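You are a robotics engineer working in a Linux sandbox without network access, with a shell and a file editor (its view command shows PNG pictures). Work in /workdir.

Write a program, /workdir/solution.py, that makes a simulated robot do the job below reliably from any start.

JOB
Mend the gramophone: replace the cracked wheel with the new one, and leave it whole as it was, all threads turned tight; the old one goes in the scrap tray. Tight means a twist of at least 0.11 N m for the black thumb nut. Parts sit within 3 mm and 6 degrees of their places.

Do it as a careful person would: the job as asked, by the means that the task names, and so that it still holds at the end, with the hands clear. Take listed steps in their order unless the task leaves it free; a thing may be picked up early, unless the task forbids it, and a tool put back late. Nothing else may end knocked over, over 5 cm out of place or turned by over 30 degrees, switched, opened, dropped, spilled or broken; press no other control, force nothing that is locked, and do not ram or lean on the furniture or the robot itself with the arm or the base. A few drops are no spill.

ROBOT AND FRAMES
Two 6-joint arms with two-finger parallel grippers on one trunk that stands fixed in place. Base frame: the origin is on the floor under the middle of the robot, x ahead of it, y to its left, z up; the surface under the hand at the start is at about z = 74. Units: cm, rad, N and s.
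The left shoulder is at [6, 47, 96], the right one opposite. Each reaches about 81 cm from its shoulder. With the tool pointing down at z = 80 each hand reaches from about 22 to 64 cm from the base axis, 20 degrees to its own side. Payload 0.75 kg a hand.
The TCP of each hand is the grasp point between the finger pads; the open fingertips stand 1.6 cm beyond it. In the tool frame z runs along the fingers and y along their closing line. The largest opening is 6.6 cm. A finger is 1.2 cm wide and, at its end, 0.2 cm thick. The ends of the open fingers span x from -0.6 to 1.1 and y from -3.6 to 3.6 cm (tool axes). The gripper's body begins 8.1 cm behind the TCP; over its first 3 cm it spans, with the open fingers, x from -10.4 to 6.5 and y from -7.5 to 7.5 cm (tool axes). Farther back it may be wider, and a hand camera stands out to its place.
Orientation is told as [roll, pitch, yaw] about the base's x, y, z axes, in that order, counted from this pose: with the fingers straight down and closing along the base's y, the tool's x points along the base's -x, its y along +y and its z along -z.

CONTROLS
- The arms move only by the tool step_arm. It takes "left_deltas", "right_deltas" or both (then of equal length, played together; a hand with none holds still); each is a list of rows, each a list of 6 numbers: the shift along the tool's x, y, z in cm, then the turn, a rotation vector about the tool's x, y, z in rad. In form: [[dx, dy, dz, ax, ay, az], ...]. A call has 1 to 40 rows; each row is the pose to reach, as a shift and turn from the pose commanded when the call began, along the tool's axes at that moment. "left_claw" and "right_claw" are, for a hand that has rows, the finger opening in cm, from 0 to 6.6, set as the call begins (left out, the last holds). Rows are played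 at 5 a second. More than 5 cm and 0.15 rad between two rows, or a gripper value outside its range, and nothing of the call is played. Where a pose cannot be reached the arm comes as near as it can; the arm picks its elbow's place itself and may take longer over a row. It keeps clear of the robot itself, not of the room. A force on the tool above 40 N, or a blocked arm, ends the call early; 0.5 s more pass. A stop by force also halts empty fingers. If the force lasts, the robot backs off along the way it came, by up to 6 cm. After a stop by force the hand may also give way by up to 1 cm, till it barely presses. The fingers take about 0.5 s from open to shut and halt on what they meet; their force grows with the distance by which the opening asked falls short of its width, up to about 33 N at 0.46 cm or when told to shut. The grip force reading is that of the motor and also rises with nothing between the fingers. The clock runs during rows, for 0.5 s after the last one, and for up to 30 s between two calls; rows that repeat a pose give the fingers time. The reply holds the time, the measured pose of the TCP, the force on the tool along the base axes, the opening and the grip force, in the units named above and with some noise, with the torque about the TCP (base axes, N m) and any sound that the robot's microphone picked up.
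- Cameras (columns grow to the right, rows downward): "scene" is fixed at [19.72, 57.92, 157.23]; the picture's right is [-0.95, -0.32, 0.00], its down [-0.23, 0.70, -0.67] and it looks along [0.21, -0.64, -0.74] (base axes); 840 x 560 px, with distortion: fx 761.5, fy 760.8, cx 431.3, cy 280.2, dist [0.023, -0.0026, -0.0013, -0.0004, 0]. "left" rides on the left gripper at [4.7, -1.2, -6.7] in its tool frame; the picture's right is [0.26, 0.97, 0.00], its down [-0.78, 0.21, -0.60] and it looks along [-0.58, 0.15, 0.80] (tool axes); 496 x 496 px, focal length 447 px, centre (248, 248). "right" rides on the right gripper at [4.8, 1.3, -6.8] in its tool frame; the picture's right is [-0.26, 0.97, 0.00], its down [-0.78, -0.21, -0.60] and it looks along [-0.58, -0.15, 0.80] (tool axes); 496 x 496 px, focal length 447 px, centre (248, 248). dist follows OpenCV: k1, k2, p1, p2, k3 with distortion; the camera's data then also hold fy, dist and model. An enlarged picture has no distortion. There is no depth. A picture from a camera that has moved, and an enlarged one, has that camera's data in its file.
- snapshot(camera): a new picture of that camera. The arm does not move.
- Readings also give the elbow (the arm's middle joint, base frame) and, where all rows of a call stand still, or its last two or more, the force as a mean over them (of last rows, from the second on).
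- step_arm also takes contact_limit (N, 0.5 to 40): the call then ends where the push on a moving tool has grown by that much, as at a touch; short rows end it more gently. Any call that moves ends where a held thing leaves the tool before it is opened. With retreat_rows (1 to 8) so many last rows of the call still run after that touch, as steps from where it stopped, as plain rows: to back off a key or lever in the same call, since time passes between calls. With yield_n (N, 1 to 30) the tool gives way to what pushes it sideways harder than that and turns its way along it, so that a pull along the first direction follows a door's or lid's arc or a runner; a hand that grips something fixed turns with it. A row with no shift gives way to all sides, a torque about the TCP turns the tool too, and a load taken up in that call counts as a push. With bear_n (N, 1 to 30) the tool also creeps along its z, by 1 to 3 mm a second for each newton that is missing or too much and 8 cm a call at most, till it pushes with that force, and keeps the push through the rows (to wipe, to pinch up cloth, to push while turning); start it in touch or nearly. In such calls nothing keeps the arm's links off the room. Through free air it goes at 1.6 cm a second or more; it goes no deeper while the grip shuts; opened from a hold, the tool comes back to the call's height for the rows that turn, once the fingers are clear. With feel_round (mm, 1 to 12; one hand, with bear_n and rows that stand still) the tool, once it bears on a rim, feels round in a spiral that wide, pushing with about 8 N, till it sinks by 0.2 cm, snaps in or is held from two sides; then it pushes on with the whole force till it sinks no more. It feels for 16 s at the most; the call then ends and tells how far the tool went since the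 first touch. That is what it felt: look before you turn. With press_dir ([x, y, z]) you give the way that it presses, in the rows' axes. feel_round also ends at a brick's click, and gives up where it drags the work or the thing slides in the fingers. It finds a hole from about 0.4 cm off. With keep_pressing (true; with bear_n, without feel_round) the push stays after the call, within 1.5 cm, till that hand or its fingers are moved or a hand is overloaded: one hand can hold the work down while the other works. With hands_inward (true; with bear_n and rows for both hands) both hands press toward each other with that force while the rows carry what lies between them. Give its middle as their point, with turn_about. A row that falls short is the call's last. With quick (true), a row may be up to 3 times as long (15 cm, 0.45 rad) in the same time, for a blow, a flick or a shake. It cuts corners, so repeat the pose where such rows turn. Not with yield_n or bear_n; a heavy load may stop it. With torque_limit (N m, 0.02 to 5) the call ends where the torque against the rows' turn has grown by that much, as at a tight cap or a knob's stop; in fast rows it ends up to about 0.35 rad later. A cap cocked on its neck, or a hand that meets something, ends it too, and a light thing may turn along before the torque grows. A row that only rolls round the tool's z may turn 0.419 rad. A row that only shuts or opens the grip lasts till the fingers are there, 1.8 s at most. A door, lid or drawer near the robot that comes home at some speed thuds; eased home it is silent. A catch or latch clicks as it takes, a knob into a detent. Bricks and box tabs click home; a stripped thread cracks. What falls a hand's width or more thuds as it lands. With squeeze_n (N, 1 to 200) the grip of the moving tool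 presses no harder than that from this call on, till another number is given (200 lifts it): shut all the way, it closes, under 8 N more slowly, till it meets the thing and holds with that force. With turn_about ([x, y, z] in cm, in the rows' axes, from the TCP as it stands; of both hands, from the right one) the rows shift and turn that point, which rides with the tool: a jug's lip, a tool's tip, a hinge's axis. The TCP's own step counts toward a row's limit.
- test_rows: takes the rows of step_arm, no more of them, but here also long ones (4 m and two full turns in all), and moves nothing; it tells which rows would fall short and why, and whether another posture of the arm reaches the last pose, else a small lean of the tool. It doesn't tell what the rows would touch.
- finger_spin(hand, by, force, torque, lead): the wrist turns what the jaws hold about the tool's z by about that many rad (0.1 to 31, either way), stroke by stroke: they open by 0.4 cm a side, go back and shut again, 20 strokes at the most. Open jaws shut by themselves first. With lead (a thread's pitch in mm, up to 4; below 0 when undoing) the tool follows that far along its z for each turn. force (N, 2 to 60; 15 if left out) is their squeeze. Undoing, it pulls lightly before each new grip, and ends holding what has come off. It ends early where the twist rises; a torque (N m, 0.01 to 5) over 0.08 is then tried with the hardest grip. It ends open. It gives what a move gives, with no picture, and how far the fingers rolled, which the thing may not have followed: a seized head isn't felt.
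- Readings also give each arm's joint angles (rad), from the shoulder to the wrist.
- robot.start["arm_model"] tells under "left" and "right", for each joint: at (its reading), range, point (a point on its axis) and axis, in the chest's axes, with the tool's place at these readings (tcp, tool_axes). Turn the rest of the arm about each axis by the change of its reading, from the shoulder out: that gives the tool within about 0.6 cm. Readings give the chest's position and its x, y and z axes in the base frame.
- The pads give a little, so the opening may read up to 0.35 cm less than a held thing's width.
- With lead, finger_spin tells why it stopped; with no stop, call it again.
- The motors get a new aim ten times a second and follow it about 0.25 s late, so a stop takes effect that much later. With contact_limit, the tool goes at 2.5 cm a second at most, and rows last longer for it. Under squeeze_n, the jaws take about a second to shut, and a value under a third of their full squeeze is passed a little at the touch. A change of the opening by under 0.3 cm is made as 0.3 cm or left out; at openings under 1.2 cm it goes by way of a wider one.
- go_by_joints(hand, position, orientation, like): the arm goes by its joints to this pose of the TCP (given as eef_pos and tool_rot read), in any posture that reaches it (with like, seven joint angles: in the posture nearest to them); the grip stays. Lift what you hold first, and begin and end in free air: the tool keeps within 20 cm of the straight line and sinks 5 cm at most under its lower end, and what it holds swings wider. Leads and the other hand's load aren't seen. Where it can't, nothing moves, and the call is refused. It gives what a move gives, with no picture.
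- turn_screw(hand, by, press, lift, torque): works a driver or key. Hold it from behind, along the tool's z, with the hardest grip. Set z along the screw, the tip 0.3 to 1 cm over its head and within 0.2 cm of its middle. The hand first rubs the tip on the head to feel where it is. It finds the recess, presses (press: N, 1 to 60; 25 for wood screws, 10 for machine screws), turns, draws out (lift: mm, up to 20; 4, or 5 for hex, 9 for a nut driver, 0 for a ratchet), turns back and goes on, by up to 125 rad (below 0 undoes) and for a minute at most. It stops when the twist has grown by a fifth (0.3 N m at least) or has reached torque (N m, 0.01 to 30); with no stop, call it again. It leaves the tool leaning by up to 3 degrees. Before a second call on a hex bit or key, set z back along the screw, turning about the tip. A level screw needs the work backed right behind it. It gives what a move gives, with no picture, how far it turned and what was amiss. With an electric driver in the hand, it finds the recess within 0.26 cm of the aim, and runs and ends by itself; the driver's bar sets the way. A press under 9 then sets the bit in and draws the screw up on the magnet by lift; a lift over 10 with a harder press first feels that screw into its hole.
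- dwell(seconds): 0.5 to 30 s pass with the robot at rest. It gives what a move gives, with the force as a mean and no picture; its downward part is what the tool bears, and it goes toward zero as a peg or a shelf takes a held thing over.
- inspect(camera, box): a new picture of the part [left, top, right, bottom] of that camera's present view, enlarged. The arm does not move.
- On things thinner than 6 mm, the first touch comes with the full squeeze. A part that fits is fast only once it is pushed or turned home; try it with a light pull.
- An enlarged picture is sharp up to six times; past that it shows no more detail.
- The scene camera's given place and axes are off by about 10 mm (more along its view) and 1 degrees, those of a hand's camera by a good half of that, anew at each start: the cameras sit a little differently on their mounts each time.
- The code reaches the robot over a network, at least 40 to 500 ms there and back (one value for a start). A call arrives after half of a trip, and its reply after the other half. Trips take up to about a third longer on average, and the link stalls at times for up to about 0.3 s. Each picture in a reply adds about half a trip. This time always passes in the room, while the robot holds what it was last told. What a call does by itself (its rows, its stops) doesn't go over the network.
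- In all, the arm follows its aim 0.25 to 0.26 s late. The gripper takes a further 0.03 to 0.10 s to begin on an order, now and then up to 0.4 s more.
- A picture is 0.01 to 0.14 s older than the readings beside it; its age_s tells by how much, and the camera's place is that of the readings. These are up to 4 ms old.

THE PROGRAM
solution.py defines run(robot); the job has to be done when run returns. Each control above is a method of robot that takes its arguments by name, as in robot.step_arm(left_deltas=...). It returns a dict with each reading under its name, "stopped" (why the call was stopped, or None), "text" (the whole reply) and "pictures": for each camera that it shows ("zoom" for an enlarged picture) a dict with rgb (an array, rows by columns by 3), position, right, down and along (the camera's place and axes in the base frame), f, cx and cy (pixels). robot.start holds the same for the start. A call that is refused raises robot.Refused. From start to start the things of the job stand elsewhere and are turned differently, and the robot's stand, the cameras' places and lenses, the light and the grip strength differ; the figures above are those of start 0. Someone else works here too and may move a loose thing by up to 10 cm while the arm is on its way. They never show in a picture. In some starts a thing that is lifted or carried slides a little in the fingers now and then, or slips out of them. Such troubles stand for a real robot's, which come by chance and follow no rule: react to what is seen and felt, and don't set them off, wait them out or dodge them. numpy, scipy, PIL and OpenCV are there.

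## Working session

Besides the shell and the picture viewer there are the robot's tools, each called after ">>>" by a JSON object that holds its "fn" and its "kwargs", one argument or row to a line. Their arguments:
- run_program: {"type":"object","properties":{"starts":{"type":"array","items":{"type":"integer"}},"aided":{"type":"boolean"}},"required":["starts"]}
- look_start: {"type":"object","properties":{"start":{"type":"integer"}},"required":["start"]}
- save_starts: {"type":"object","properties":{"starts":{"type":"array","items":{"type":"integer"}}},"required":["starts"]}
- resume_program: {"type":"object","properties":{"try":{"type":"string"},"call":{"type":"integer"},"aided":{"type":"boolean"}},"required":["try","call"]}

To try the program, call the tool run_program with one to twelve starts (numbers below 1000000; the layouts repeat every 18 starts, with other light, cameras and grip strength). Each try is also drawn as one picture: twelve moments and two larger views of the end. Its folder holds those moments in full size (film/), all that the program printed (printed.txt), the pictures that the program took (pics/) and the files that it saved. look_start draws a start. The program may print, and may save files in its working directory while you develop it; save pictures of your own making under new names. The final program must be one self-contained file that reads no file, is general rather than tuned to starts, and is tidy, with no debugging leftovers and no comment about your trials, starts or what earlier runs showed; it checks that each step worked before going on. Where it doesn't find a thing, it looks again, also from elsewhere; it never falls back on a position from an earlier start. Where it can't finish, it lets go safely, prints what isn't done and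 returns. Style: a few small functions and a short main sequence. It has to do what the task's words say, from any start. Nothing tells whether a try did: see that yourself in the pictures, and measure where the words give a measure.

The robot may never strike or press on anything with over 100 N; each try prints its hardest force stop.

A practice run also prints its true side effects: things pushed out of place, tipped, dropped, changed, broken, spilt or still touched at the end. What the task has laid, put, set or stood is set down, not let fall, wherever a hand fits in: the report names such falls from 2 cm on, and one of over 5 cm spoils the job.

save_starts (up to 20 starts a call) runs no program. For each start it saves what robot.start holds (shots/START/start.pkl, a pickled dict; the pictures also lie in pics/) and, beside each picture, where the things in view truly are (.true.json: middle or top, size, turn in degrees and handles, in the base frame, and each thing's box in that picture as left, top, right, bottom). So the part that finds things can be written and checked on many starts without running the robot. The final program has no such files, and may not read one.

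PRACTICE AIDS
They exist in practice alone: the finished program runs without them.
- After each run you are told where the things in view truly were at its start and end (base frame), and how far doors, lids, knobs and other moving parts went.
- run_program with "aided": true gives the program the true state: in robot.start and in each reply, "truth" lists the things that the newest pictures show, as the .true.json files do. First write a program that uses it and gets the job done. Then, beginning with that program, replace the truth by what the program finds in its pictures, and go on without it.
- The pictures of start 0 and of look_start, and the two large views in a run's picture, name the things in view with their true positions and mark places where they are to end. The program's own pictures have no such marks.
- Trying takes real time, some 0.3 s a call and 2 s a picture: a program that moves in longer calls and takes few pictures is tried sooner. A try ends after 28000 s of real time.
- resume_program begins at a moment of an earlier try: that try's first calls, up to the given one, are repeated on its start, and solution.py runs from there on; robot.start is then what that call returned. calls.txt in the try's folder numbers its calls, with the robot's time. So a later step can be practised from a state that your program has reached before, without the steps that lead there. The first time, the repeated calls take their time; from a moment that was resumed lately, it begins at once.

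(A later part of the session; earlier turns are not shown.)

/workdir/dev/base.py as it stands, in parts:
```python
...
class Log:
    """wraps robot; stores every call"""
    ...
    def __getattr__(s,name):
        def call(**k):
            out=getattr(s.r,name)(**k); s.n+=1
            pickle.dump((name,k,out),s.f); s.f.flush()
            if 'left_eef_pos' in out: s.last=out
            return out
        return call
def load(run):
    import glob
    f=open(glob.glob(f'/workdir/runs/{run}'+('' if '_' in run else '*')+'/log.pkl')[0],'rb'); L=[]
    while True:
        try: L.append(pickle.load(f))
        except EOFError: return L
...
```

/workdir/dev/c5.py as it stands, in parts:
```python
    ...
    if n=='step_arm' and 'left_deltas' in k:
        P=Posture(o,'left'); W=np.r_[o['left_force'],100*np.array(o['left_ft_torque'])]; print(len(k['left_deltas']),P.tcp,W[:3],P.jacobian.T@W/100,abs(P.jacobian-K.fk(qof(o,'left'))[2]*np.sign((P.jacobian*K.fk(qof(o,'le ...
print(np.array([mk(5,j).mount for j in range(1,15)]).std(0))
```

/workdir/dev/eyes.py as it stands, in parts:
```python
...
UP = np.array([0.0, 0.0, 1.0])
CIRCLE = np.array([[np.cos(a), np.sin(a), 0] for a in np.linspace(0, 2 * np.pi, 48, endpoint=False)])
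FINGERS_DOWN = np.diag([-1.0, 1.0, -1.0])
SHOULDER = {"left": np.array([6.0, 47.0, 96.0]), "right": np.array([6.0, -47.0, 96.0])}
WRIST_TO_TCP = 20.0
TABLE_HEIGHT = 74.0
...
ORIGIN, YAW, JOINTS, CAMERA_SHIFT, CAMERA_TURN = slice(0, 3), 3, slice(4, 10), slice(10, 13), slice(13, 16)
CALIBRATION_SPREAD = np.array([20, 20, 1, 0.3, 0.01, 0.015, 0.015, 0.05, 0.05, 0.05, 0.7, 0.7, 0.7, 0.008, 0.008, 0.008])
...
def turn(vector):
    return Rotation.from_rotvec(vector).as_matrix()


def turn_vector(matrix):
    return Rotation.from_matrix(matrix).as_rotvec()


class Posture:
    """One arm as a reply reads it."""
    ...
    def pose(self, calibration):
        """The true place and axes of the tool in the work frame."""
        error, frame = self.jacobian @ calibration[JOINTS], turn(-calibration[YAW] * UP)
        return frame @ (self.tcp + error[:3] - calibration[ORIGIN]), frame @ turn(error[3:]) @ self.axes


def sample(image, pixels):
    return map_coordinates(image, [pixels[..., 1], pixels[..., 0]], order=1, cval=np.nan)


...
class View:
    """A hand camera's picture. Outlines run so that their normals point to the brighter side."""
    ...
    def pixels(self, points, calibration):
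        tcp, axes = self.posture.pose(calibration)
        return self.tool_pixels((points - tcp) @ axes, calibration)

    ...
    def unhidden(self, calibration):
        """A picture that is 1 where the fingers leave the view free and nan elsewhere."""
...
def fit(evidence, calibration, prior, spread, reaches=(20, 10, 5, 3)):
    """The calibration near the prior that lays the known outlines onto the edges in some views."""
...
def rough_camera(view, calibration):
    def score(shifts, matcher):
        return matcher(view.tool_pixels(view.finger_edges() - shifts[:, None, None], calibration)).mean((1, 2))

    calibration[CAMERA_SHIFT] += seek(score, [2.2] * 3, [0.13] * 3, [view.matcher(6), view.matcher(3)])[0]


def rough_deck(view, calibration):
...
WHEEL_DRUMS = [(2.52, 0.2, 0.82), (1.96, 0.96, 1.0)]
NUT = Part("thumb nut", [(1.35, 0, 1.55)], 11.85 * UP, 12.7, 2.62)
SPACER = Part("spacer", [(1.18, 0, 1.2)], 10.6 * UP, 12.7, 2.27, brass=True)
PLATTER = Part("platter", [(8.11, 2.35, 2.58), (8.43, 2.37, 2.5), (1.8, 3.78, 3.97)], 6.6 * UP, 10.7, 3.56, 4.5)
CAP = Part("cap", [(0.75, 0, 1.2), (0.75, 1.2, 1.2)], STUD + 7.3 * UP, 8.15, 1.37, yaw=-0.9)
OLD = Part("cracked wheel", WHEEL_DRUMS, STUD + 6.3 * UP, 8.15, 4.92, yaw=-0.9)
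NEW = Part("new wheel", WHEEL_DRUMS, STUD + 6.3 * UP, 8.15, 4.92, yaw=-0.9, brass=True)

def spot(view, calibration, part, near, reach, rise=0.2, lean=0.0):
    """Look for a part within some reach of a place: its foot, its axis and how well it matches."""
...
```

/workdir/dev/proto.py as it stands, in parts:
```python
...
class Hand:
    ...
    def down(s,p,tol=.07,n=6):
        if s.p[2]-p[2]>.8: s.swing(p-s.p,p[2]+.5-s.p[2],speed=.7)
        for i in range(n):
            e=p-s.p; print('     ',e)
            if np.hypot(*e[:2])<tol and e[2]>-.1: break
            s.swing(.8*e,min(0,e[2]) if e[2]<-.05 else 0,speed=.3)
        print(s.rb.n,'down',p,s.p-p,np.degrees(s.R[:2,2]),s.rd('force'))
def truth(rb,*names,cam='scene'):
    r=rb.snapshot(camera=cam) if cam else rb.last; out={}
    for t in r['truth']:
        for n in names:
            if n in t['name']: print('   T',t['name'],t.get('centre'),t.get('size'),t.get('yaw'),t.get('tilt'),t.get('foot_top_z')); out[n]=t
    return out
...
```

```bash
cd /workdir/dev; sed -i 's/^DECK = .*/DECK = np.array([[10.36, -15.42, 5.8], [10.36, 10.18, 5.8], [-10.26, 10.18, 5.8], [-10.26, -15.42, 5.8]])/' eyes.py
cat > arms.py <<'E'
from eyes import *

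DEAD_BAND = np.array([0.005, 0.011, 0.004, 0, 0, 0])
SOFTNESS = np.array([0, 1, 0.6, 0, 0, 0])
SAG = 0.025


class Trouble(Exception):
    """A step did not work."""


class Slipped(Trouble):
    """The fingers lost the part."""


def facing(yaw, lean=0.0):
    return turn(yaw * UP) @ turn([0, -lean, 0]) @ FINGERS_DOWN


class Hand:
    """One arm with its camera, moved in the work frame."""

    def __init__(self, robot, side):
        self.robot, self.side = robot, side
        self.calibration = np.zeros(len(CALIBRATION_SPREAD))
        self.note(robot.start)

    def note(self, reply):
        self.reply, self.posture = reply, Posture(reply, self.side)
        self.push = reply[self.side + "_force"][2]

    @property
    def place(self):
        return self.posture.pose(self.calibration)[0]

    @property
    def axes(self):
        return self.posture.pose(self.calibration)[1]

    def heading(self, place):
        """The direction from the shoulder to a place."""
        x, y, _ = place - (SHOULDER[self.side] - self.calibration[ORIGIN]) @ turn(self.calibration[YAW] * UP)
        return np.arctan2(y, x)

    def look(self):
        return View(self.robot.snapshot(camera=self.side)["pictures"][self.side], self.posture)

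    def row(self, twist):
        """A shift and turn in base axes as a row; the commanded axes lead the sagging tool."""
        commanded = turn(-SAG * self.posture.jacobian[3:, 1]) @ self.posture.axes
        return np.r_[twist[:3] @ commanded, twist[3:] @ self.posture.axes]

    def play(self, rows, claw=None, **options):
        if claw is not None:
            options[self.side + "_claw"] = claw
        self.note(self.robot.step_arm(**{self.side + "_deltas": np.array(rows, float).tolist()}, **options))
        if "left the tool" in (self.reply["stopped"] or ""):
            raise Slipped("the part slipped out of the fingers")

    def claw(self, width):
        self.play(np.zeros((3, 6)), width)

    def move(self, place, axes=None, claw=None, speed=3.0, circle=0.0):
        """Go straight to a pose, overshooting each joint's friction; there, feel round in a spiral if asked."""
        jacobian, tool = self.posture.jacobian, self.posture.axes
        twist = np.r_[turn(self.calibration[YAW] * UP) @ (place - self.place),
                      np.zeros(3) if axes is None else tool @ turn_vector(self.axes.T @ axes)]
        moving = np.clip(np.linalg.solve(jacobian, twist) / [0.002, 0.004, 0.008, 1, 1, 1], -1, 1)
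        goal, kick = self.row(twist), self.row(jacobian @ (DEAD_BAND * moving))
        count = int(min(37, max(np.linalg.norm(goal[:3]) / speed, np.linalg.norm(goal[3:]) / 0.125))) + 1
        swings = [circle * k / 33 * CIRCLE[6 * k % 48] for k in range(34 if circle else 1)]
        self.play([goal * (k + 1) / count + kick for k in range(count)]
                  + [goal + kick + self.row(np.r_[s, np.cross(tool[:, 2], s) / WRIST_TO_TCP]) for s in swings]
                  + [goal], claw)

    def settle(self, place, axes, within=0.13, **options):
        for _ in range(6):
            self.move(place, axes, **options)
            if np.linalg.norm(place - self.place) < within:
                break

    def travel(self, place, axes, height, **options):
        """Rise to a height, cross over and come down to a place."""
        height = max(height, place[2])
        if self.place[2] < height - 1:
            self.move(np.r_[self.place[:2], height])
        self.move(np.r_[place[:2], height], axes, **options)
        self.move(place, axes)

    def press(self, depth):
        """Aim past what the tool touches, in the direction in which the soft arm pushes straight down."""
        jacobian = self.posture.jacobian
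        twist = jacobian @ (SOFTNESS * jacobian[2])
        self.play(np.linspace(0, self.row(-depth * twist / twist[2]), 3 + int(abs(depth)))[1:])

    def roll(self, angle, claw=None, step=0.38, **options):
        angles = np.r_[0, 0, np.linspace(0, angle, int(abs(angle) / step) + 2)]
        self.play(np.outer(angles, [0, 0, 0, 0, 0, 1]), claw, **options)
E
cat > job.py <<'E'
from arms import *

CLEAR = 17.5
FIRST_LOOK = {"left": [28, 14, 108], "right": [28, -26, 105]}
LOOKS = {"left": [(-13, 0, 28, 0), (-9, 8, 26, -0.8), (0, 13, 26, -1.55), (-3, 4, 21, -1.5), (-4, 0, 21, 0), (-6, 12, 24, 0)],
         "right": [(-14, -21, 26, 0.9), (-20, -14, 26, 0.5), (-14, -22, 23, 1.5), (-14, -32, 18, 1)]}
ASIDE = {"left": np.array([-12, 22, CLEAR]), "right": np.array([-14, -36, CLEAR])}
PARKING = {NUT: (-12.5, 31, 0), SPACER: (-12.5, 24.5, 0), CAP: (-13.5, 18, 0), PLATTER: (2, 22.5, 0)}


def trace(*a):
    pass


def calibrate(hand, rough):
    hand.calibration = rough.copy()
    hand.travel(ASIDE[hand.side], facing(0), hand.place[2], claw=5.0)
    wide = hand.look()
    hand.claw(3.5)
    evidence = [(finger_misfit, wide), (finger_misfit, hand.look()), (height_misfit, wide)]
    rough_camera(wide, hand.calibration)
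    hand.calibration = fit(evidence, hand.calibration, rough, CALIBRATION_SPREAD)
    for *place, yaw in LOOKS[hand.side]:
        hand.move(place, facing(yaw), claw=6.6)
        view = hand.look()
        if len(evidence) == 3:
            rough_deck(view, hand.calibration)
        evidence.append((deck_misfit, view))
        hand.calibration = fit(evidence, hand.calibration, rough, CALIBRATION_SPREAD)
    trace("cal", hand, evidence)
    hand.move(ASIDE[hand.side], facing(0))


def take(hand, part, foot, yaw):
    """Grip a part from above and tell where its foot then is in tool axes."""
    axes = facing(yaw)
    goal = foot - axes @ [0.2, 0, part.grip]
    hand.settle(goal + 2.3 * UP, axes, 0.35, claw=min(6.6, part.width + 1.6))
    hand.settle(goal, axes, 0.16, speed=1.5)
    hold = (foot - hand.place) @ hand.axes * [1, 0, 1]
    hand.claw(0)
    trace("take", hand, part, foot, hold)
    if abs(hand.posture.width - part.width) > 0.25:
        raise Slipped(f"the fingers missed the {part.name}")
    return hold


def find(hand, part, near, yaw):
    """Look for a part from above, then once more from close by."""
    near = np.array(near, float)
    for reach, back, height in ((12, 6, 13), (1.5, 2, 7)):
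        if part is PLATTER:
            back, height = back + 3, height + 6
        hand.travel(near - facing(yaw) @ [-back, 0, height], facing(yaw), CLEAR if reach > 2 else 0, claw=6.6)
        view = hand.look()
        near, axis, match = spot(view, hand.calibration, part, near, reach)
        trace("find", hand, part, view, near, axis, match)
        if match < 0.3:
            raise Trouble(f"the {part.name} is not to be seen")
    return near


def lift(hand, part, height):
    hand.move(np.r_[hand.place[:2], height], speed=1.2)


def set_down(hand, part, hold, foot, yaw=0.0):
    axes = facing(yaw)
    goal = foot - axes @ hold
    hand.travel(goal + 1.2 * UP, axes, max(CLEAR, 14.5 + part.grip))
    hand.move(goal + 0.05 * UP, axes, speed=0.5)
    trace("down", hand, part, foot, hold)
    hand.claw(min(6.6, part.width + 1.6))
    hand.move(hand.place + 5 * UP)


def put_on(hand, part, hold, seat):
    """Lower a held part over its pin, feeling for the hole."""
    axes = facing(part.yaw)
    home = seat - axes @ hold
    touch = home + (part.entry - part.seat[2]) * UP
    hand.travel(touch + 1.5 * UP, axes, max(CLEAR, 14.5 + part.grip))
    for circle in (0.4, 0.6, 0.8, 1.0):
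        hand.settle(touch + 0.3 * UP, axes, 0.15, speed=1)
        trace("over", hand, part, seat, hold)
        goal = touch - 0.5 * UP
        hand.move(goal, axes, speed=0.4, circle=circle)
        sunk = touch[2] - hand.place[2]
        trace("probe", hand, part, seat, hold, sunk)
        if sunk > (0.12 if part is NUT else 0.25):
            return home
        hand.move(hand.place + (1.0 - sunk) * UP)
    raise Trouble(f"the {part.name} does not go onto its pin")


def fit_part(hand, part, near, seat):
    hold = take(hand, part, find(hand, part, near, 0), 0)
    home = put_on(hand, part, hold, seat)
    if part is not NUT:
        if part is not CAP:
            hand.move(np.r_[hand.place[:2], home[2] + 0.1], speed=0.5)
        trace("home", hand, part, seat, hold)
        hand.claw(min(6.6, part.width + 1.2))
        hand.move(hand.place + 5 * UP)
    return hold


def is_fast(hand, pull=0.9):
    """Whether what the fingers hold stays put under a light pull."""
    height = hand.place[2]
    hand.move(hand.place + pull * UP)
    fast = hand.place[2] - height < pull / 3
    trace("fast", hand, hand.place[2] - height)
    if fast:
        hand.move(hand.place - pull * UP)
    return fast


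def regrip_nut(hand, foot, hold, yaw):
    """Open, roll the wrist round to a yaw and centre on the nut again."""
    x, y, _ = -hand.axes[:, 0]
    heading = hand.heading(foot)
    hand.roll((np.arctan2(y, x) - heading + np.pi) % (2 * np.pi) - np.pi - yaw, claw=4.4)
    axes = facing(heading + yaw)
    hand.settle(foot - axes @ hold, axes, 0.2)


def unscrew(hand, seat):
    hold = np.array([0.1, 0, NUT.grip])
    hand.travel(seat + 4.5 * UP, facing(hand.heading(seat)), CLEAR, claw=4.4)
    regrip_nut(hand, seat + 2.3 * UP, hold, -2.85)
    for stroke in range(12):
        regrip_nut(hand, seat + min(0.09 * stroke, 0.6) * UP, hold, -2.85)
        hand.roll(-5.7, claw=0)
        trace("stroke", hand, NUT, seat, hold)
        if not is_fast(hand):
            hand.move(hand.place + 2 * UP)
            hand.roll(2.85 + hand.heading(seat))
            return hold
    raise Trouble("the thumb nut does not come off")


def screw_on(hand, seat):
    hold = np.array([0.1, 0, NUT.grip])
    hand.roll(2.85 - hand.heading(seat), step=0.22, torque_limit=0.15)
    trace("stroke", hand, NUT, seat, hold)
    if not is_fast(hand):
        raise Trouble("the thread did not take")
    for stroke in range(12):
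        regrip_nut(hand, seat + max(0.5 - 0.09 * stroke, 0) * UP, hold, 2.85)
        hand.roll(5.7, claw=0, step=0.22, torque_limit=0.15)
        trace("stroke", hand, NUT, seat, hold)
        if hand.reply["stopped"]:
            break
    regrip_nut(hand, seat, hold, 0)
    for _ in range(20):
        hand.roll(0.04, claw=0)
        trace("stroke", hand, NUT, seat, hold)
        if abs(hand.reply[hand.side + "_ft_torque"][2]) > 0.35:
            break
    hand.claw(4.4)
    hand.move(hand.place + 5 * UP)


def pull_cap(left, right, seat):
    hold = take(left, CAP, seat, CAP.yaw)
    corner = np.array([-8.3, -7.0, 7.0])
    axes = facing(right.heading(corner), 0.8) @ turn(-np.pi / 2 * UP)
    ready = corner + 2 * UP - 15 * axes[:, 2]
    right.move(ready, axes, claw=0)
    right.settle(corner + 1.5 * UP, axes, 0.3)
    right.move(corner, axes, speed=0.7)
    depth = 0
    while right.push < 20 and depth < 6:
        right.press(1.0)
        depth += 1
    trace("hold", right, depth)
    height = left.place[2]
    for _ in range(14):
        left.press(-0.5)
        trace("pull", left)
        if left.place[2] > height + 0.8:
            break
    right.press(-depth - 1)
    right.move(ready, axes)
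    right.move(ASIDE["right"], facing(0), claw=6.6)
    return hold


def press_cap(hand, seat):
    axes = facing(CAP.yaw)
    top = seat + 1.45 * UP - axes @ [0.32, 0, 1.6]
    hand.claw(0)
    hand.settle(top + 0.4 * UP, axes, 0.13, speed=1)
    hand.move(top - 0.3 * UP, axes, speed=0.4)
    depth = 0
    while hand.push < 30 and depth < 4.5 and "click" not in hand.reply["text"]:
        hand.press(0.6)
        depth += 0.6
        trace("press", hand, CAP, seat, np.array([0.32, 0, 2.8]))
    hand.press(-depth - 1)
    hand.move(hand.place + 4 * UP, axes)


def find_tray(hand):
    hand.travel(np.array([-10, -30, 24]), facing(0), CLEAR, claw=6.6)
    view = hand.look()
    steps = np.arange(-25, 25, 0.25)
    rim = np.stack(np.meshgrid(steps + 5, steps - 30, [2.0]), -1)[:, :, 0]
    blue = sample(1.0 * (view.blue > 1.8 * view.red) * view.unhidden(hand.calibration), view.pixels(rim, hand.calibration)) > 0.5
    _, labels, stats, _ = cv2.connectedComponentsWithStats(blue.astype(np.uint8))
    patch = rim[labels == 1 + stats[1:, cv2.CC_STAT_AREA].argmax()]
    trace("tray", hand, patch.mean(0), len(patch) / 16)
    return np.r_[patch.mean(0)[:2], 0.4]


def take_new(hand):
    hand.travel(np.array([-20, -28, 24]), facing(0), CLEAR, claw=6.6)
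    foot, reach = np.array([-9, -28, 0.6]), 14
    for _ in range(2):
        view = hand.look()
        foot, axis, match = spot(view, hand.calibration, NEW, foot, reach, 0.7, 0.4)
        trace("find", hand, NEW, view, foot, axis, match)
        if reach > 2:
            yaw = (np.arctan2(axis[1], axis[0]) + 2.1) % np.pi - 2.1 if axis[2] < 0.99 else -np.pi / 2
            hand.travel(foot - facing(yaw) @ [-2, 0, 7], facing(yaw), CLEAR)
        reach = 1.5
    return take(hand, NEW, foot + (axis - UP) / 2 - 0.05 * UP, yaw)


class Job:
    def __init__(self, robot):
        self.left, self.right = Hand(robot, "left"), Hand(robot, "right")

    def survey(self):
        left, right = self.left, self.right
        for hand in right, left:
            hand.move(FIRST_LOOK[hand.side], facing(0))
        rough = np.r_[47, 15, TABLE_HEIGHT, np.zeros(13)]
        rough_deck(left.look(), rough)
        for hand in left, right:
            calibrate(hand, rough)
        x, y, _ = left.calibration[ORIGIN] - SHOULDER["right"]
        self.handover = np.array([-15.2, min(50, np.sqrt(57.3 ** 2 - (x - 15.2) ** 2)) - y, 0])
        self.shift = np.zeros(3)

    def nut_off(self):
        set_down(self.left, NUT, unscrew(self.left, NUT.seat), PARKING[NUT])

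    def take_off(self, part, place):
        hand = self.left
        seat = part.seat + self.shift
        hand.travel(seat + (part.grip + 3) * UP, facing(part.yaw), CLEAR, claw=6.6)
        hold = take(hand, part, seat, part.yaw)
        lift(hand, part, part.entry + part.grip + 2)
        set_down(hand, part, hold, place)

    def spacer_off(self):
        self.take_off(SPACER, PARKING[SPACER])

    def platter_off(self):
        self.take_off(PLATTER, PARKING[PLATTER])

    def cap_off(self):
        find(self.left, CAP, CAP.seat, CAP.yaw)
        set_down(self.left, CAP, pull_cap(self.left, self.right, CAP.seat), PARKING[CAP])

    def old_off(self):
        self.shift = (find(self.left, OLD, OLD.seat, OLD.yaw) - OLD.seat) * [1, 1, 0]
        self.take_off(OLD, self.handover)
        self.left.travel(ASIDE["left"], facing(0), CLEAR)

    def scrap(self):
        hand = self.right
        tray = find_tray(hand)
        set_down(hand, OLD, take(hand, OLD, find(hand, OLD, self.handover, 0), 0), tray, -0.5)

    def bring(self):
        set_down(self.right, NEW, take_new(self.right), self.handover)
        self.right.travel(ASIDE["right"], facing(0), CLEAR)

    def new_on(self):
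        fit_part(self.left, NEW, self.handover, NEW.seat + self.shift)

    def cap_on(self):
        fit_part(self.left, CAP, PARKING[CAP], CAP.seat + self.shift)

    def cap_press(self):
        press_cap(self.left, CAP.seat + self.shift)

    def platter_on(self):
        fit_part(self.left, PLATTER, PARKING[PLATTER], PLATTER.seat + self.shift)

    def spacer_on(self):
        fit_part(self.left, SPACER, PARKING[SPACER], SPACER.seat + self.shift)

    def nut_on(self):
        fit_part(self.left, NUT, PARKING[NUT], NUT.seat + self.shift)
        screw_on(self.left, NUT.seat + self.shift)
        self.left.travel(ASIDE["left"], facing(0), CLEAR)

    STEPS = "survey nut_off spacer_off platter_off cap_off old_off scrap bring new_on cap_on cap_press platter_on spacer_on nut_on".split()
E
cat > wrap.py <<'E'
import job,pickle,traceback,time
from job import *
from base import Log
np.set_printoptions(precision=2,suppress=True,linewidth=200)
G={}
NAMES={'thumb nut':'thumb nut','spacer':'spacer','platter':'platter','cap':' cap','cracked wheel':'cracked','new wheel':'new wheel'}
def truth(name):
    for t in G['rb'].truth:
        if name in t['name'] and 'centre' in t: return np.array(t['centre'])-G['S']-UP*t['size'][2]/2,t['tilt']
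    return np.full(3,np.nan),-1
class TLog(Log):
    truth=[]
    def snapshot(s,**k):
        o=Log.__getattr__(s,'snapshot')(**k); s.truth=o.get('truth',[])
        if 'S' not in G:
            for t in s.truth:
                if 'platter' in t['name']: G['S']=np.r_[t['centre'][:2],74]
        return o
def extra(h):
    r=h.reply; return f"F{np.array(r[h.side+'_force'])} Tz{r[h.side+'_ft_torque'][2]} w{h.posture.width} {r['stopped'] or ''} {[l for l in r['text'].splitlines() if 'heard' in l] or ''}"
def trace(what,h,*a):
    rb=G['rb']; o=[rb.n,what]
    if what=='cal':
        c=h.calibration; r=[m(v,c,3)(c) for m,v in a[0]]; o+=[h.side,np.degrees(c[3:10]).round(1),c[10:13],[len(x) for x in r],np.array([np.median(abs(x)) if len(x) else 9 for x in r]).round(1)]
    elif what=='find':
        part,v,f,ax,m=a; t,tilt=truth(NAMES[part.name]); o+=[part.name,f,'err',f-t,round(np.degrees(np.arccos(ax[2]))),tilt,round(m,2)]
        G.setdefault('finds',[]).append((rb.n,h.side,part.name,h.calibration.copy(),f,ax,m,t)); pickle.dump(G['finds'],open('finds.pkl','wb'))
    elif a and isinstance(a[0],Part):
        part,seat,hold=a[:3]; est=h.place+h.axes@hold; o+=[part.name,'est',est-seat]
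        if what in G['peek']:
            rb.snapshot(camera=h.side); t,tilt=truth(NAMES[part.name]); o+=['true',t-seat,tilt]
        o+=[*np.round(a[3:],2),extra(h)]
    else: o+=[h.place,*[np.round(x,2) for x in a],extra(h)]
    print(*o,flush=True)
job.trace=trace
def main(robot,first=None,last=None,state=None,peek=()):
    rb=G['rb']=TLog(robot); G['peek']=peek; J=job.Job(rb); steps=J.STEPS
    if state:
        d=pickle.load(open(f'/workdir/runs/{state}/state_{first}.pkl','rb')); J.left.calibration,J.right.calibration,S=d.pop('cal'); J.__dict__.update(d)
        if S is not None: G['S']=S
    for name in steps[steps.index(first or steps[0]):steps.index(last or steps[-1])+1]:
        d={k:v for k,v in J.__dict__.items() if k not in('left','right')}; d['cal']=J.left.calibration,J.right.calibration,G.get('S'); pickle.dump(d,open(f'state_{name}.pkl','wb'))
        print('==',name,'call',rb.n,'t',rb.last['t'])
        try: getattr(J,name)()
        except Exception: print(traceback.format_exc()[-500:]); break
    return J
E
cat > ../solution.py <<'E'
import sys; sys.path.insert(0,'/workdir/dev')
import wrap
def run(robot): wrap.main(robot,peek=('take','over','probe','home','press','down'))
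E
python3 -c "import wrap"
```

```text
(no output)
```

>>> {"fn": "run_program", "kwargs": {
  "starts": [12,7],
  "aided": true
}}

```text
start 12: the program ran to its end; ended at 151 s after 80 calls; force stops 0; side effects: none; picture: runs/025_start12/film.png
truly, at the start (base frame, cm): new wheel middle [34.2, -11.2, 75.2], turned -18.0 degrees; gramophone platter middle [43.5, 10.5, 82.6], turned -90.0 degrees; brass spacer middle [43.5, 10.5, 85.2], turned -90.0 degrees; black thumb nut middle [43.5, 10.5, 86.7], turned -90.0 degrees; scrap tray inside top [48.4, -18.4, 74.4], turned -100.0 degrees; spares board middle [33.5, -17.0, 74.4], turned -89.0 degrees; red portable gramophone middle [43.5, 8.0, 80.4], turned -90.0 degrees; scrap tray middle [48.4, -18.4, 75.5], turned -100.0 degrees
truly, at the end (base frame, cm): new wheel middle [34.2, -11.2, 75.2], turned -18.0 degrees; gramophone platter middle [43.0, 11.5, 82.6], turned -88.0 degrees; brass spacer middle [43.0, 11.5, 85.2], turned -88.0 degrees; black thumb nut middle [42.9, 11.6, 87.2], turned 32.0 degrees; scrap tray inside top [48.4, -18.4, 74.4], turned -100.0 degrees; red portable gramophone middle [43.0, 9.1, 80.4], turned -88.0 degrees; spares board middle [33.5, -17.0, 74.4], turned -89.0 degrees; gramophone leaflet middle [69.7, 14.5, 87.3], turned -100.0 degrees; scrap tray middle [48.4, -18.4, 75.5], turned -100.0 degrees; small yellow t-shirt middle [51.0, 54.2, 77.0], its own corners (two of the hem, then the upper outer ends) [[45.6, 52.6, 74.1], [46.9, 58.8, 74.1], [49.2, 63.7, 74.1], [55.5, 52.4, 74.1]], the middle of its top edge [49.8, 59.3, 77.3], 21% lying open
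== survey call 0 t 0.0
20 cal left [ 1.1  0.1  0.4 -1.4  3.2  1.8  2. ] [-0.2  -0.26 -0.08] [106, 118, 1, 60, 40, 77, 17, 21, 27] [0.2 0.2 0.2 0.3 0.7 0.2 0.3 0.8 0.2]
34 cal right [-0.2  0.   0.1 -0.4 -1.4  0.  -4.3] [-0.08  0.21  0.5 ] [107, 112, 1, 64, 53, 48, 40] [0.2 0.2 0.5 0.1 0.1 0.1 0.2]
== nut_off call 35 t 46.8
43 stroke thumb nut est [-0.03 -0.11  0.11] F[ 1.9 -1.3  0.9] Tz-0.11 w2.69  
44 fast [-0.19  0.14 13.84] 0.04 F[ -1.4   0.  -13.5] Tz0.02 w2.69  
48 stroke thumb nut est [-0.11 -0.01 -0.03] F[-0.9  2.7 -1. ] Tz-0.06 w2.63  
49 fast [-0.17  0.08 13.69] 0.02 F[ -2.    0.1 -13.7] Tz0.03 w2.63  
53 stroke thumb nut est [-0.16  0.05  0.1 ] F[-0.5  1.2  0.4] Tz-0.08 w2.6  
54 fast [-0.26  0.2  13.81] 0.01 F[  2.1  -2.6 -12.5] Tz0.0 w2.6  
58 stroke thumb nut est [-0.1  -0.14  0.23] F[ 3.9 -2.2 -0.2] Tz-0.04 w2.63  
59 fast [-0.4   0.15 13.93] 0.0 F[ -0.4  -0.8 -11.4] Tz0.02 w2.63  
63 stroke thumb nut est [-0.21 -0.16  0.43] F[-1.   0.   0.3] Tz-0.09 w2.58  
64 fast [-0.42  0.12 14.16] 0.03 F[-0.3  0.9 -8.5] Tz0.03 w2.58  
69 stroke thumb nut est [ 0.23 -0.47  0.46] F[ 3.3 -1.8 -4. ] Tz-0.1 w2.32  
70 fast [-0.19 -0.   14.18] 0.02 F[ 2.3 -2.9 -7.6] Tz-0.07 w2.32  
75 stroke thumb nut est [ 0.26 -0.4   0.53] F[ 4.7 -2.1 -0.1] Tz-0.13 w2.21  
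76 fast [-0.1  0.1 14.2] -0.02 F[-0.6  1.  -7.2] Tz0.0 w2.21  
                       ~~~~~~~^^^^^^^^^^^^^^^^^^^^^
  File "/workdir/dev/job.py", line 134, in unscrew
    hand.roll(-5.7, claw=0)
    ~~~~~~~~~^^^^^^^^^^^^^^
  File "/workdir/dev/arms.py", line 98, in roll
    self.play(np.outer(angles, [0, 0, 0, 0, 0, 1]), claw, **options)
    ~~~~~~~~~^^^^^^^^^^^^^^^^^^^^^^^^^^^^^^^^^^^^^^^^^^^^^^^^^^^^^^^
  File "/workdir/dev/arms.py", line 58, in play
    raise Slipped("the part slipped out of the fingers")
arms.Slipped: the part slipped out of the fingers

start 7: the program ran to its end; ended at 571 s after 370 calls; force stops 0; side effects: gram platter is still touched; picture: runs/025_start7/film.png
truly, at the start (base frame, cm): new wheel middle [43.4, -14.4, 75.4], turned -108.0 degrees; gramophone platter middle [53.5, 15.5, 82.6], turned -90.0 degrees; brass spacer middle [53.5, 15.5, 85.2], turned -90.0 degrees; black thumb nut middle [53.5, 15.5, 86.7], turned -90.0 degrees; scrap tray inside top [58.0, -13.4, 74.4], turned -88.0 degrees; spares board middle [44.1, -10.1, 74.4], turned -73.0 degrees; red portable gramophone middle [53.5, 13.0, 80.4], turned -90.0 degrees; scrap tray middle [58.0, -13.4, 75.5], turned -88.0 degrees
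truly, at the end (base frame, cm): new wheel middle [49.5, 19.4, 80.8], turned -69.0 degrees; gramophone platter middle [53.1, 15.9, 87.0], turned -89.0 degrees; white retaining cap middle [49.5, 19.4, 81.9], turned -89.0 degrees; cracked wheel middle [55.8, -15.3, 74.9], turned -57.0 degrees; scrap tray inside top [58.0, -13.4, 74.4], turned -88.0 degrees; red portable gramophone middle [53.4, 13.1, 80.4], turned -89.0 degrees; spares board middle [44.3, -10.0, 74.4], turned -72.0 degrees; gramophone leaflet middle [79.2, 18.6, 87.3], turned -98.0 degrees; scrap tray middle [58.0, -13.4, 75.5], turned -88.0 degrees
01 home cap est [-0.03  0.03  0.27] true [-0.02 -0.11  0.4 ] 0 F[-0.4  0.9 -1.7] Tz0.01 w1.38  
== cap_press call 304 t 477.9
310 press cap est [ 0.02 -0.06  0.08] true [ 0.08 -0.11  0.2 ] 1 F[ 2.8 -2.8  6.7] Tz0.05 w0.0  
312 press cap est [-0.06 -0.01  0.09] true [-0.02 -0.11  0.2 ] 1 F[-2.7  1.4  6.8] Tz0.05 w0.0  
314 press cap est [-0.03 -0.    0.08] true [-0.02 -0.11  0.1 ] 0 F[ 2.6 -0.4 13.2] Tz-0.04 w0.0  
316 press cap est [-0.02 -0.03  0.02] true [ 0.08 -0.11  0.  ] 1 F[-2.6  2.4 15.6] Tz0.01 w0.0  ['heard: snap']
318 press cap est [-0.01 -0.    0.01] true [ 0.08 -0.11  0.  ] 1 F[ 0.3 -0.1 19.3] Tz0.02 w0.0  
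320 press cap est [0.01 0.01 0.02] true [ 0.08 -0.11  0.  ] 1 F[ 3.  -1.1 27.6] Tz-0.03 w0.0  
322 press cap est [0.01 0.01 0.03] true [ 0.08 -0.11  0.  ] 1 F[-5.1  4.8 27.3] Tz0.03 w0.0  
324 press cap est [0.02 0.01 0.03] true [ 0.08 -0.11  0.  ] 1 F[-3.5  2.3 31.9] Tz-0.01 w0.0  
== platter_on call 327 t 497.1
331 find platter [ 1.89 22.46  0.05] err [0.09 0.06 0.05] 0 0 0.8
334 find platter [ 1.85 22.46  0.02] err [0.05 0.06 0.02] 0 0 0.7
337 take platter est [-0.02  0.04 -0.07] true [-0.05 -0.16 -0.02] 0 F[ 4.7 -0.9  3.9] Tz0.03 w3.54  
343 over platter est [-0.1   0.03  4.43] true [-0.02 -0.21  4.5 ] 0 F[11.7 -8.5 -3.5] Tz0.0 w3.54  
345 probe platter est [0.07 0.21 4.11] true [0.08 0.09 4.2 ] 1 -0.01 F[-2.9  2.  -3.5] Tz0.01 w3.54  
350 over platter est [-0.03  0.01  4.35] true [ 0.08 -0.31  4.4 ] 0 F[ 7.3 -4.  -2.1] Tz0.01 w3.54  
352 probe platter est [0.21 0.07 4.13] true [ 0.28 -0.11  4.2 ] 1 -0.04 F[ 3.  -2.3 -2.1] Tz-0.01 w3.54  
357 over platter est [-0.07 -0.08  4.45] true [-0.02 -0.31  4.5 ] 1 F[-3.4  2.8 -4.5] Tz-0.01 w3.54  
359 probe platter est [0.24 0.12 3.9 ] true [ 0.18 -0.01  4.  ] 1 0.19 F[-3.   2.5 -4.4] Tz-0.01 w3.54  
366 over platter est [-0.07 -0.08  4.48] true [-0.02 -0.41  4.6 ] 0 F[ 6.9 -4.3 -2.2] Tz0.02 w3.54  
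368 probe platter est [-0.01  0.21  3.86] true [-0.02  0.09  3.9 ] 1 0.24 F[ 6.5 -5.1 -1.6] Tz0.02 w3.54  
ame)()
         ~~~~~~~~~~~~~~~^^
  File "/workdir/dev/job.py", line 292, in platter_on
    fit_part(self.left, PLATTER, PARKING[PLATTER], PLATTER.seat + self.shift)
    ~~~~~~~~^^^^^^^^^^^^^^^^^^^^^^^^^^^^^^^^^^^^^^^^^^^^^^^^^^^^^^^^^^^^^^^^^
  File "/workdir/dev/job.py", line 98, in fit_part
    home = put_on(hand, part, hold, seat)
  File "/workdir/dev/job.py", line 93, in put_on
    raise Trouble(f"the {part.name} does not go onto its pin")
arms.Trouble: the platter does not go onto its pin
```

```bash
cd /workdir; head -n 78 runs/025_start7/printed.txt
```

```text
== survey call 0 t 0.0
20 cal left [-1.4 -0.1 -0.8 -0.6 -3.9 -1.8  0.2] [ 0.72 -0.01 -0.37] [115, 120, 1, 51, 50, 75, 22, 25, 28] [0.2 0.2 0.1 0.2 0.1 0.3 0.3 0.7 0.2]
34 cal right [-5.6  0.1 -2.1  4.1 -1.6 -4.9  6.3] [-0.07 -0.23  0.78] [101, 108, 1, 30, 58, 43, 22] [0.1 0.1 4.9 0.2 0.2 0.6 0.5]
== nut_off call 35 t 48.3
52 stroke thumb nut est [0.02 0.03 0.03] F[-5.5  5.1  0.3] Tz-0.09 w2.64  
53 fast [-0.09  0.12 13.74] 0.01 F[-0.5  0.5 -9.6] Tz-0.05 w2.64  
58 stroke thumb nut est [-0.12  0.18  0.14] F[-5.8  5.3 -3.1] Tz-0.08 w2.64  
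59 fast [-0.22  0.26 13.8 ] -0.05 F[ 8.3 -4.2 -0.8] Tz0.0 w2.64  
64 stroke thumb nut est [-0.05  0.08  0.19] F[-5.3  5.5 -0.2] Tz-0.11 w2.64  
65 fast [-0.11  0.14 13.89] 0.0 F[ 4.3 -1.5 -6.3] Tz-0.03 w2.64  
69 stroke thumb nut est [-0.09  0.15  0.22] F[ 8.1 -3.9  2.7] Tz-0.07 w2.64  
70 fast [-0.17  0.23 13.96] 0.04 F[ -2.4   3.2 -14.9] Tz-0.07 w2.64  
76 stroke thumb nut est [-0.11  0.17  0.39] F[-1.8  1.4  4.5] Tz-0.06 w2.67  
77 fast [-0.18  0.23 14.1 ] 0.0 F[ 6.4 -2.7 -2.4] Tz-0.01 w2.67  
81 stroke thumb nut est [-0.11  0.16  0.52] F[-5.6  5.3  1.1] Tz-0.07 w2.67  
82 fast [-0.17  0.27 14.23] 0.01 F[-1.1  2.1 -8.3] Tz-0.09 w2.67  
87 stroke thumb nut est [0.02 0.01 0.51] F[ 1.6 -0.4  4.7] Tz-0.07 w2.7  
88 fast [ 0.02  0.15 15.05] 0.84 F[-6.8  4.2 -0.7] Tz-0.05 w2.7  
93 down thumb nut est [-0.09  0.45  0.17] true [0.  0.3 0.5] 1 F[ 1.   0.4 -0.8] Tz0.01 w2.7  
== spacer_off call 96 t 172.9
108 take spacer est [ 0.05  0.22 -0.04] true [-0.1  0.1  0. ] 0 F[ 7.4 -5.4  5. ] Tz0.01 w2.28  
113 down spacer est [ 0.05  0.12 -0.  ] true [-0.3  0.   0.3] 0 F[ 2.7 -1.1 -0.7] Tz0.01 w2.28  
== platter_off call 116 t 202.3
128 take platter est [-0.05  0.26  0.08] true [-0.2  0.1 -0. ] 0 F[ 0.1 -1.2 -0.1] Tz0.04 w3.54  
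134 down platter est [-0.05  0.03  0.13] true [-0.2 -0.1  0. ] 0 F[ 1.1  0.2 -0.1] Tz-0.04 w3.54  
== cap_off call 137 t 232.1
141 find cap [-4.15  4.02  7.43] err [-0.15  0.12  0.13] 0 0 0.83
144 find cap [-4.07  3.95  7.26] err [-0.07  0.05 -0.04] 0 0 0.82
152 take cap est [ 0.01 -0.1  -0.01] true [-0.2  0.1  0. ] 0 F[ 3.2 -2.1 -0.1] Tz0.01 w1.38  
162 hold [-8.24 -6.62  8.31] 5 F[-1.7 -3.3 25.7] Tz-0.06 w0.0  
163 pull [-3.66  3.56  9.14] F[ 1.8 -0.8 -1.8] Tz0.0 w1.38  
164 pull [-3.67  3.56  9.13] F[ 3.  -1.6 -3.7] Tz0.03 w1.38  
165 pull [-3.67  3.56  9.13] F[ 2.4 -3.2 -9.6] Tz-0.04 w1.38  
166 pull [-3.29  3.28 10.65] F[-0.1 -0.6 -2.5] Tz0.02 w1.38  ['heard: pop']
173 down cap est [-0.07  0.38  0.03] true [-0.6  0.3  0.3] 1 F[0.3 0.9 0.7] Tz-0.07 w1.38  
== old_off call 176 t 293.0
180 find cracked wheel [-4.12  3.99  6.43] err [-0.12  0.09  0.13] 0 0 0.67
183 find cracked wheel [-4.08  4.01  6.42] err [-0.08  0.11  0.12] 0 0 0.59
189 take cracked wheel est [ 0.06  0.02 -0.02] true [ 0.08 -0.11 -0.  ] 0 F[ 3.7 -1.8  1.8] Tz0.01 w4.98  
195 down cracked wheel est [ 0.11  0.18 -0.08] true [0.1  0.17 0.  ] 1 F[ 0.4 -2.3  0.2] Tz0.03 w4.98  
== scrap call 201 t 329.9
205 tray [-10.01 -29.94  23.55] [  5.53 -28.87   2.  ] 139.62 F[6.6 5.3 1. ] Tz-0.03 w6.6  
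208 find cracked wheel [-15.89 -14.18  -0.06] err [-0.79 -0.58 -0.06] 0 0 0.7
211 find cracked wheel [-16.02 -13.85  -0.11] err [-0.92 -0.25 -0.11] 0 0 0.66
220 take cracked wheel est [-0.   -0.12  0.  ] true [ 0.92 -0.25  0.11] 0 F[1.6 1.6 1.2] Tz0.03 w4.98  
225 down cracked wheel est [-2.56  0.43  3.04] true [-2.93 -1.73  3.3 ] 0 F[-4.2 -1.6 -1.5] Tz0.0 w4.95  
== bring call 228 t 362.6
232 find new wheel [ -9.36 -30.87   0.65] err [ 0.74 -0.97 -0.25] 2 0 0.87
235 find new wheel [-10.02 -29.76   0.73] err [ 0.08  0.14 -0.17] 2 0 0.89
240 take new wheel est [0.2  0.1  0.03] true [ 0.34 -0.15  0.22] 0 F[-0.9 -1.4  0. ] Tz0.04 w4.98  
245 down new wheel est [-0.32  0.07 -0.17] true [ 0.7  -0.13  0.  ] 1 F[3.8 4.6 7.3] Tz-0.02 w4.98  
== new_on call 251 t 398.7
254 find new wheel [-14.58 -14.11   0.01] err [-0.08 -0.11  0.01] 0 0 0.86
257 find new wheel [-14.52 -14.04  -0.03] err [-0.02 -0.04 -0.03] 0 0 0.86
265 take new wheel est [0.   0.02 0.  ] true [0.02 0.04 0.03] 0 F[ 1.  -1.9  0.6] Tz-0.06 w4.95  
273 over new wheel est [-0.02  0.03  2.26] true [-0.02 -0.11  2.2 ] 1 F[-1.8  1.6 -2. ] Tz-0.04 w4.95  
275 probe new wheel est [0.06 0.02 1.16] true [ 0.08 -0.11  1.1 ] 0 0.69 F[ 1.3 -0.7 -0.5] Tz-0.05 w4.95  
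277 home new wheel est [0.05 0.03 0.49] true [ 0.08 -0.11  0.4 ] 0 F[-3.3  2.4 -0.5] Tz0.02 w4.95  
== cap_on call 280 t 441.9
284 find cap [-14.19  18.36  -0.09] err [ 0.01 -0.04 -0.09] 0 0 0.75
287 find cap [-14.06  18.4   -0.29] err [ 0.14 -0.   -0.29] 0 0 0.73
291 take cap est [ 0.    0.09 -0.  ] true [-0.14  0.    0.29] 0 F[0.1 0.2 0. ] Tz0.02 w1.38  
298 over cap est [-0.04  0.05  1.1 ] true [-0.02 -0.11  1.2 ] 1 F[ 3.6 -2.5 -1. ] Tz0.03 w1.38  
300 probe cap est [-0.03  0.03  0.27] true [-0.02 -0.11  0.4 ] 0 0.58 F[-0.4  0.9 -1.7] Tz0.01 w1.38  
301 home cap est [-0.03  0.03  0.27] true [-0.02 -0.11  0.4 ] 0 F[-0.4  0.9 -1.7] Tz0.01 w1.38  
== cap_press call 304 t 477.9
310 press cap est [ 0.02 -0.06  0.08] true [ 0.08 -0.11  0.2 ] 1 F[ 2.8 -2.8  6.7] Tz0.05 w0.0  
312 press cap est [-0.06 -0.01  0.09] true [-0.02 -0.11  0.2 ] 1 F[-2.7  1.4  6.8] Tz0.05 w0.0  
314 press cap est [-0.03 -0.    0.08] true [-0.02 -0.11  0.1 ] 0 F[ 2.6 -0.4 13.2] Tz-0.04 w0.0  
316 press cap est [-0.02 -0.03  0.02] true [ 0.08 -0.11  0.  ] 1 F[-2.6  2.4 15.6] Tz0.01 w0.0  ['heard: snap']
318 press cap est [-0.01 -0.    0.01] true [ 0.08 -0.11  0.  ] 1 F[ 0.3 -0.1 19.3] Tz0.02 w0.0  
320 press cap est [0.01 0.01 0.02] true [ 0.08 -0.11  0.  ] 1 F[ 3.  -1.1 27.6] Tz-0.03 w0.0  
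322 press cap est [0.01 0.01 0.03] true [ 0.08 -0.11  0.  ] 1 F[-5.1  4.8 27.3] Tz0.03 w0.0  
324 press cap est [0.02 0.01 0.03] true [ 0.08 -0.11  0.  ] 1 F[-3.5  2.3 31.9] Tz-0.01 w0.0  
== platter_on call 327 t 497.1
331 find platter [ 1.89 22.46  0.05] err [0.09 0.06 0.05] 0 0 0.8
334 find platter [ 1.85 22.46  0.02] err [0.05 0.06 0.02] 0 0 0.7
337 take platter est [-0.02  0.04 -0.07] true [-0.05 -0.16 -0.02] 0 F[ 4.7 -0.9  3.9] Tz0.03 w3.54  
```

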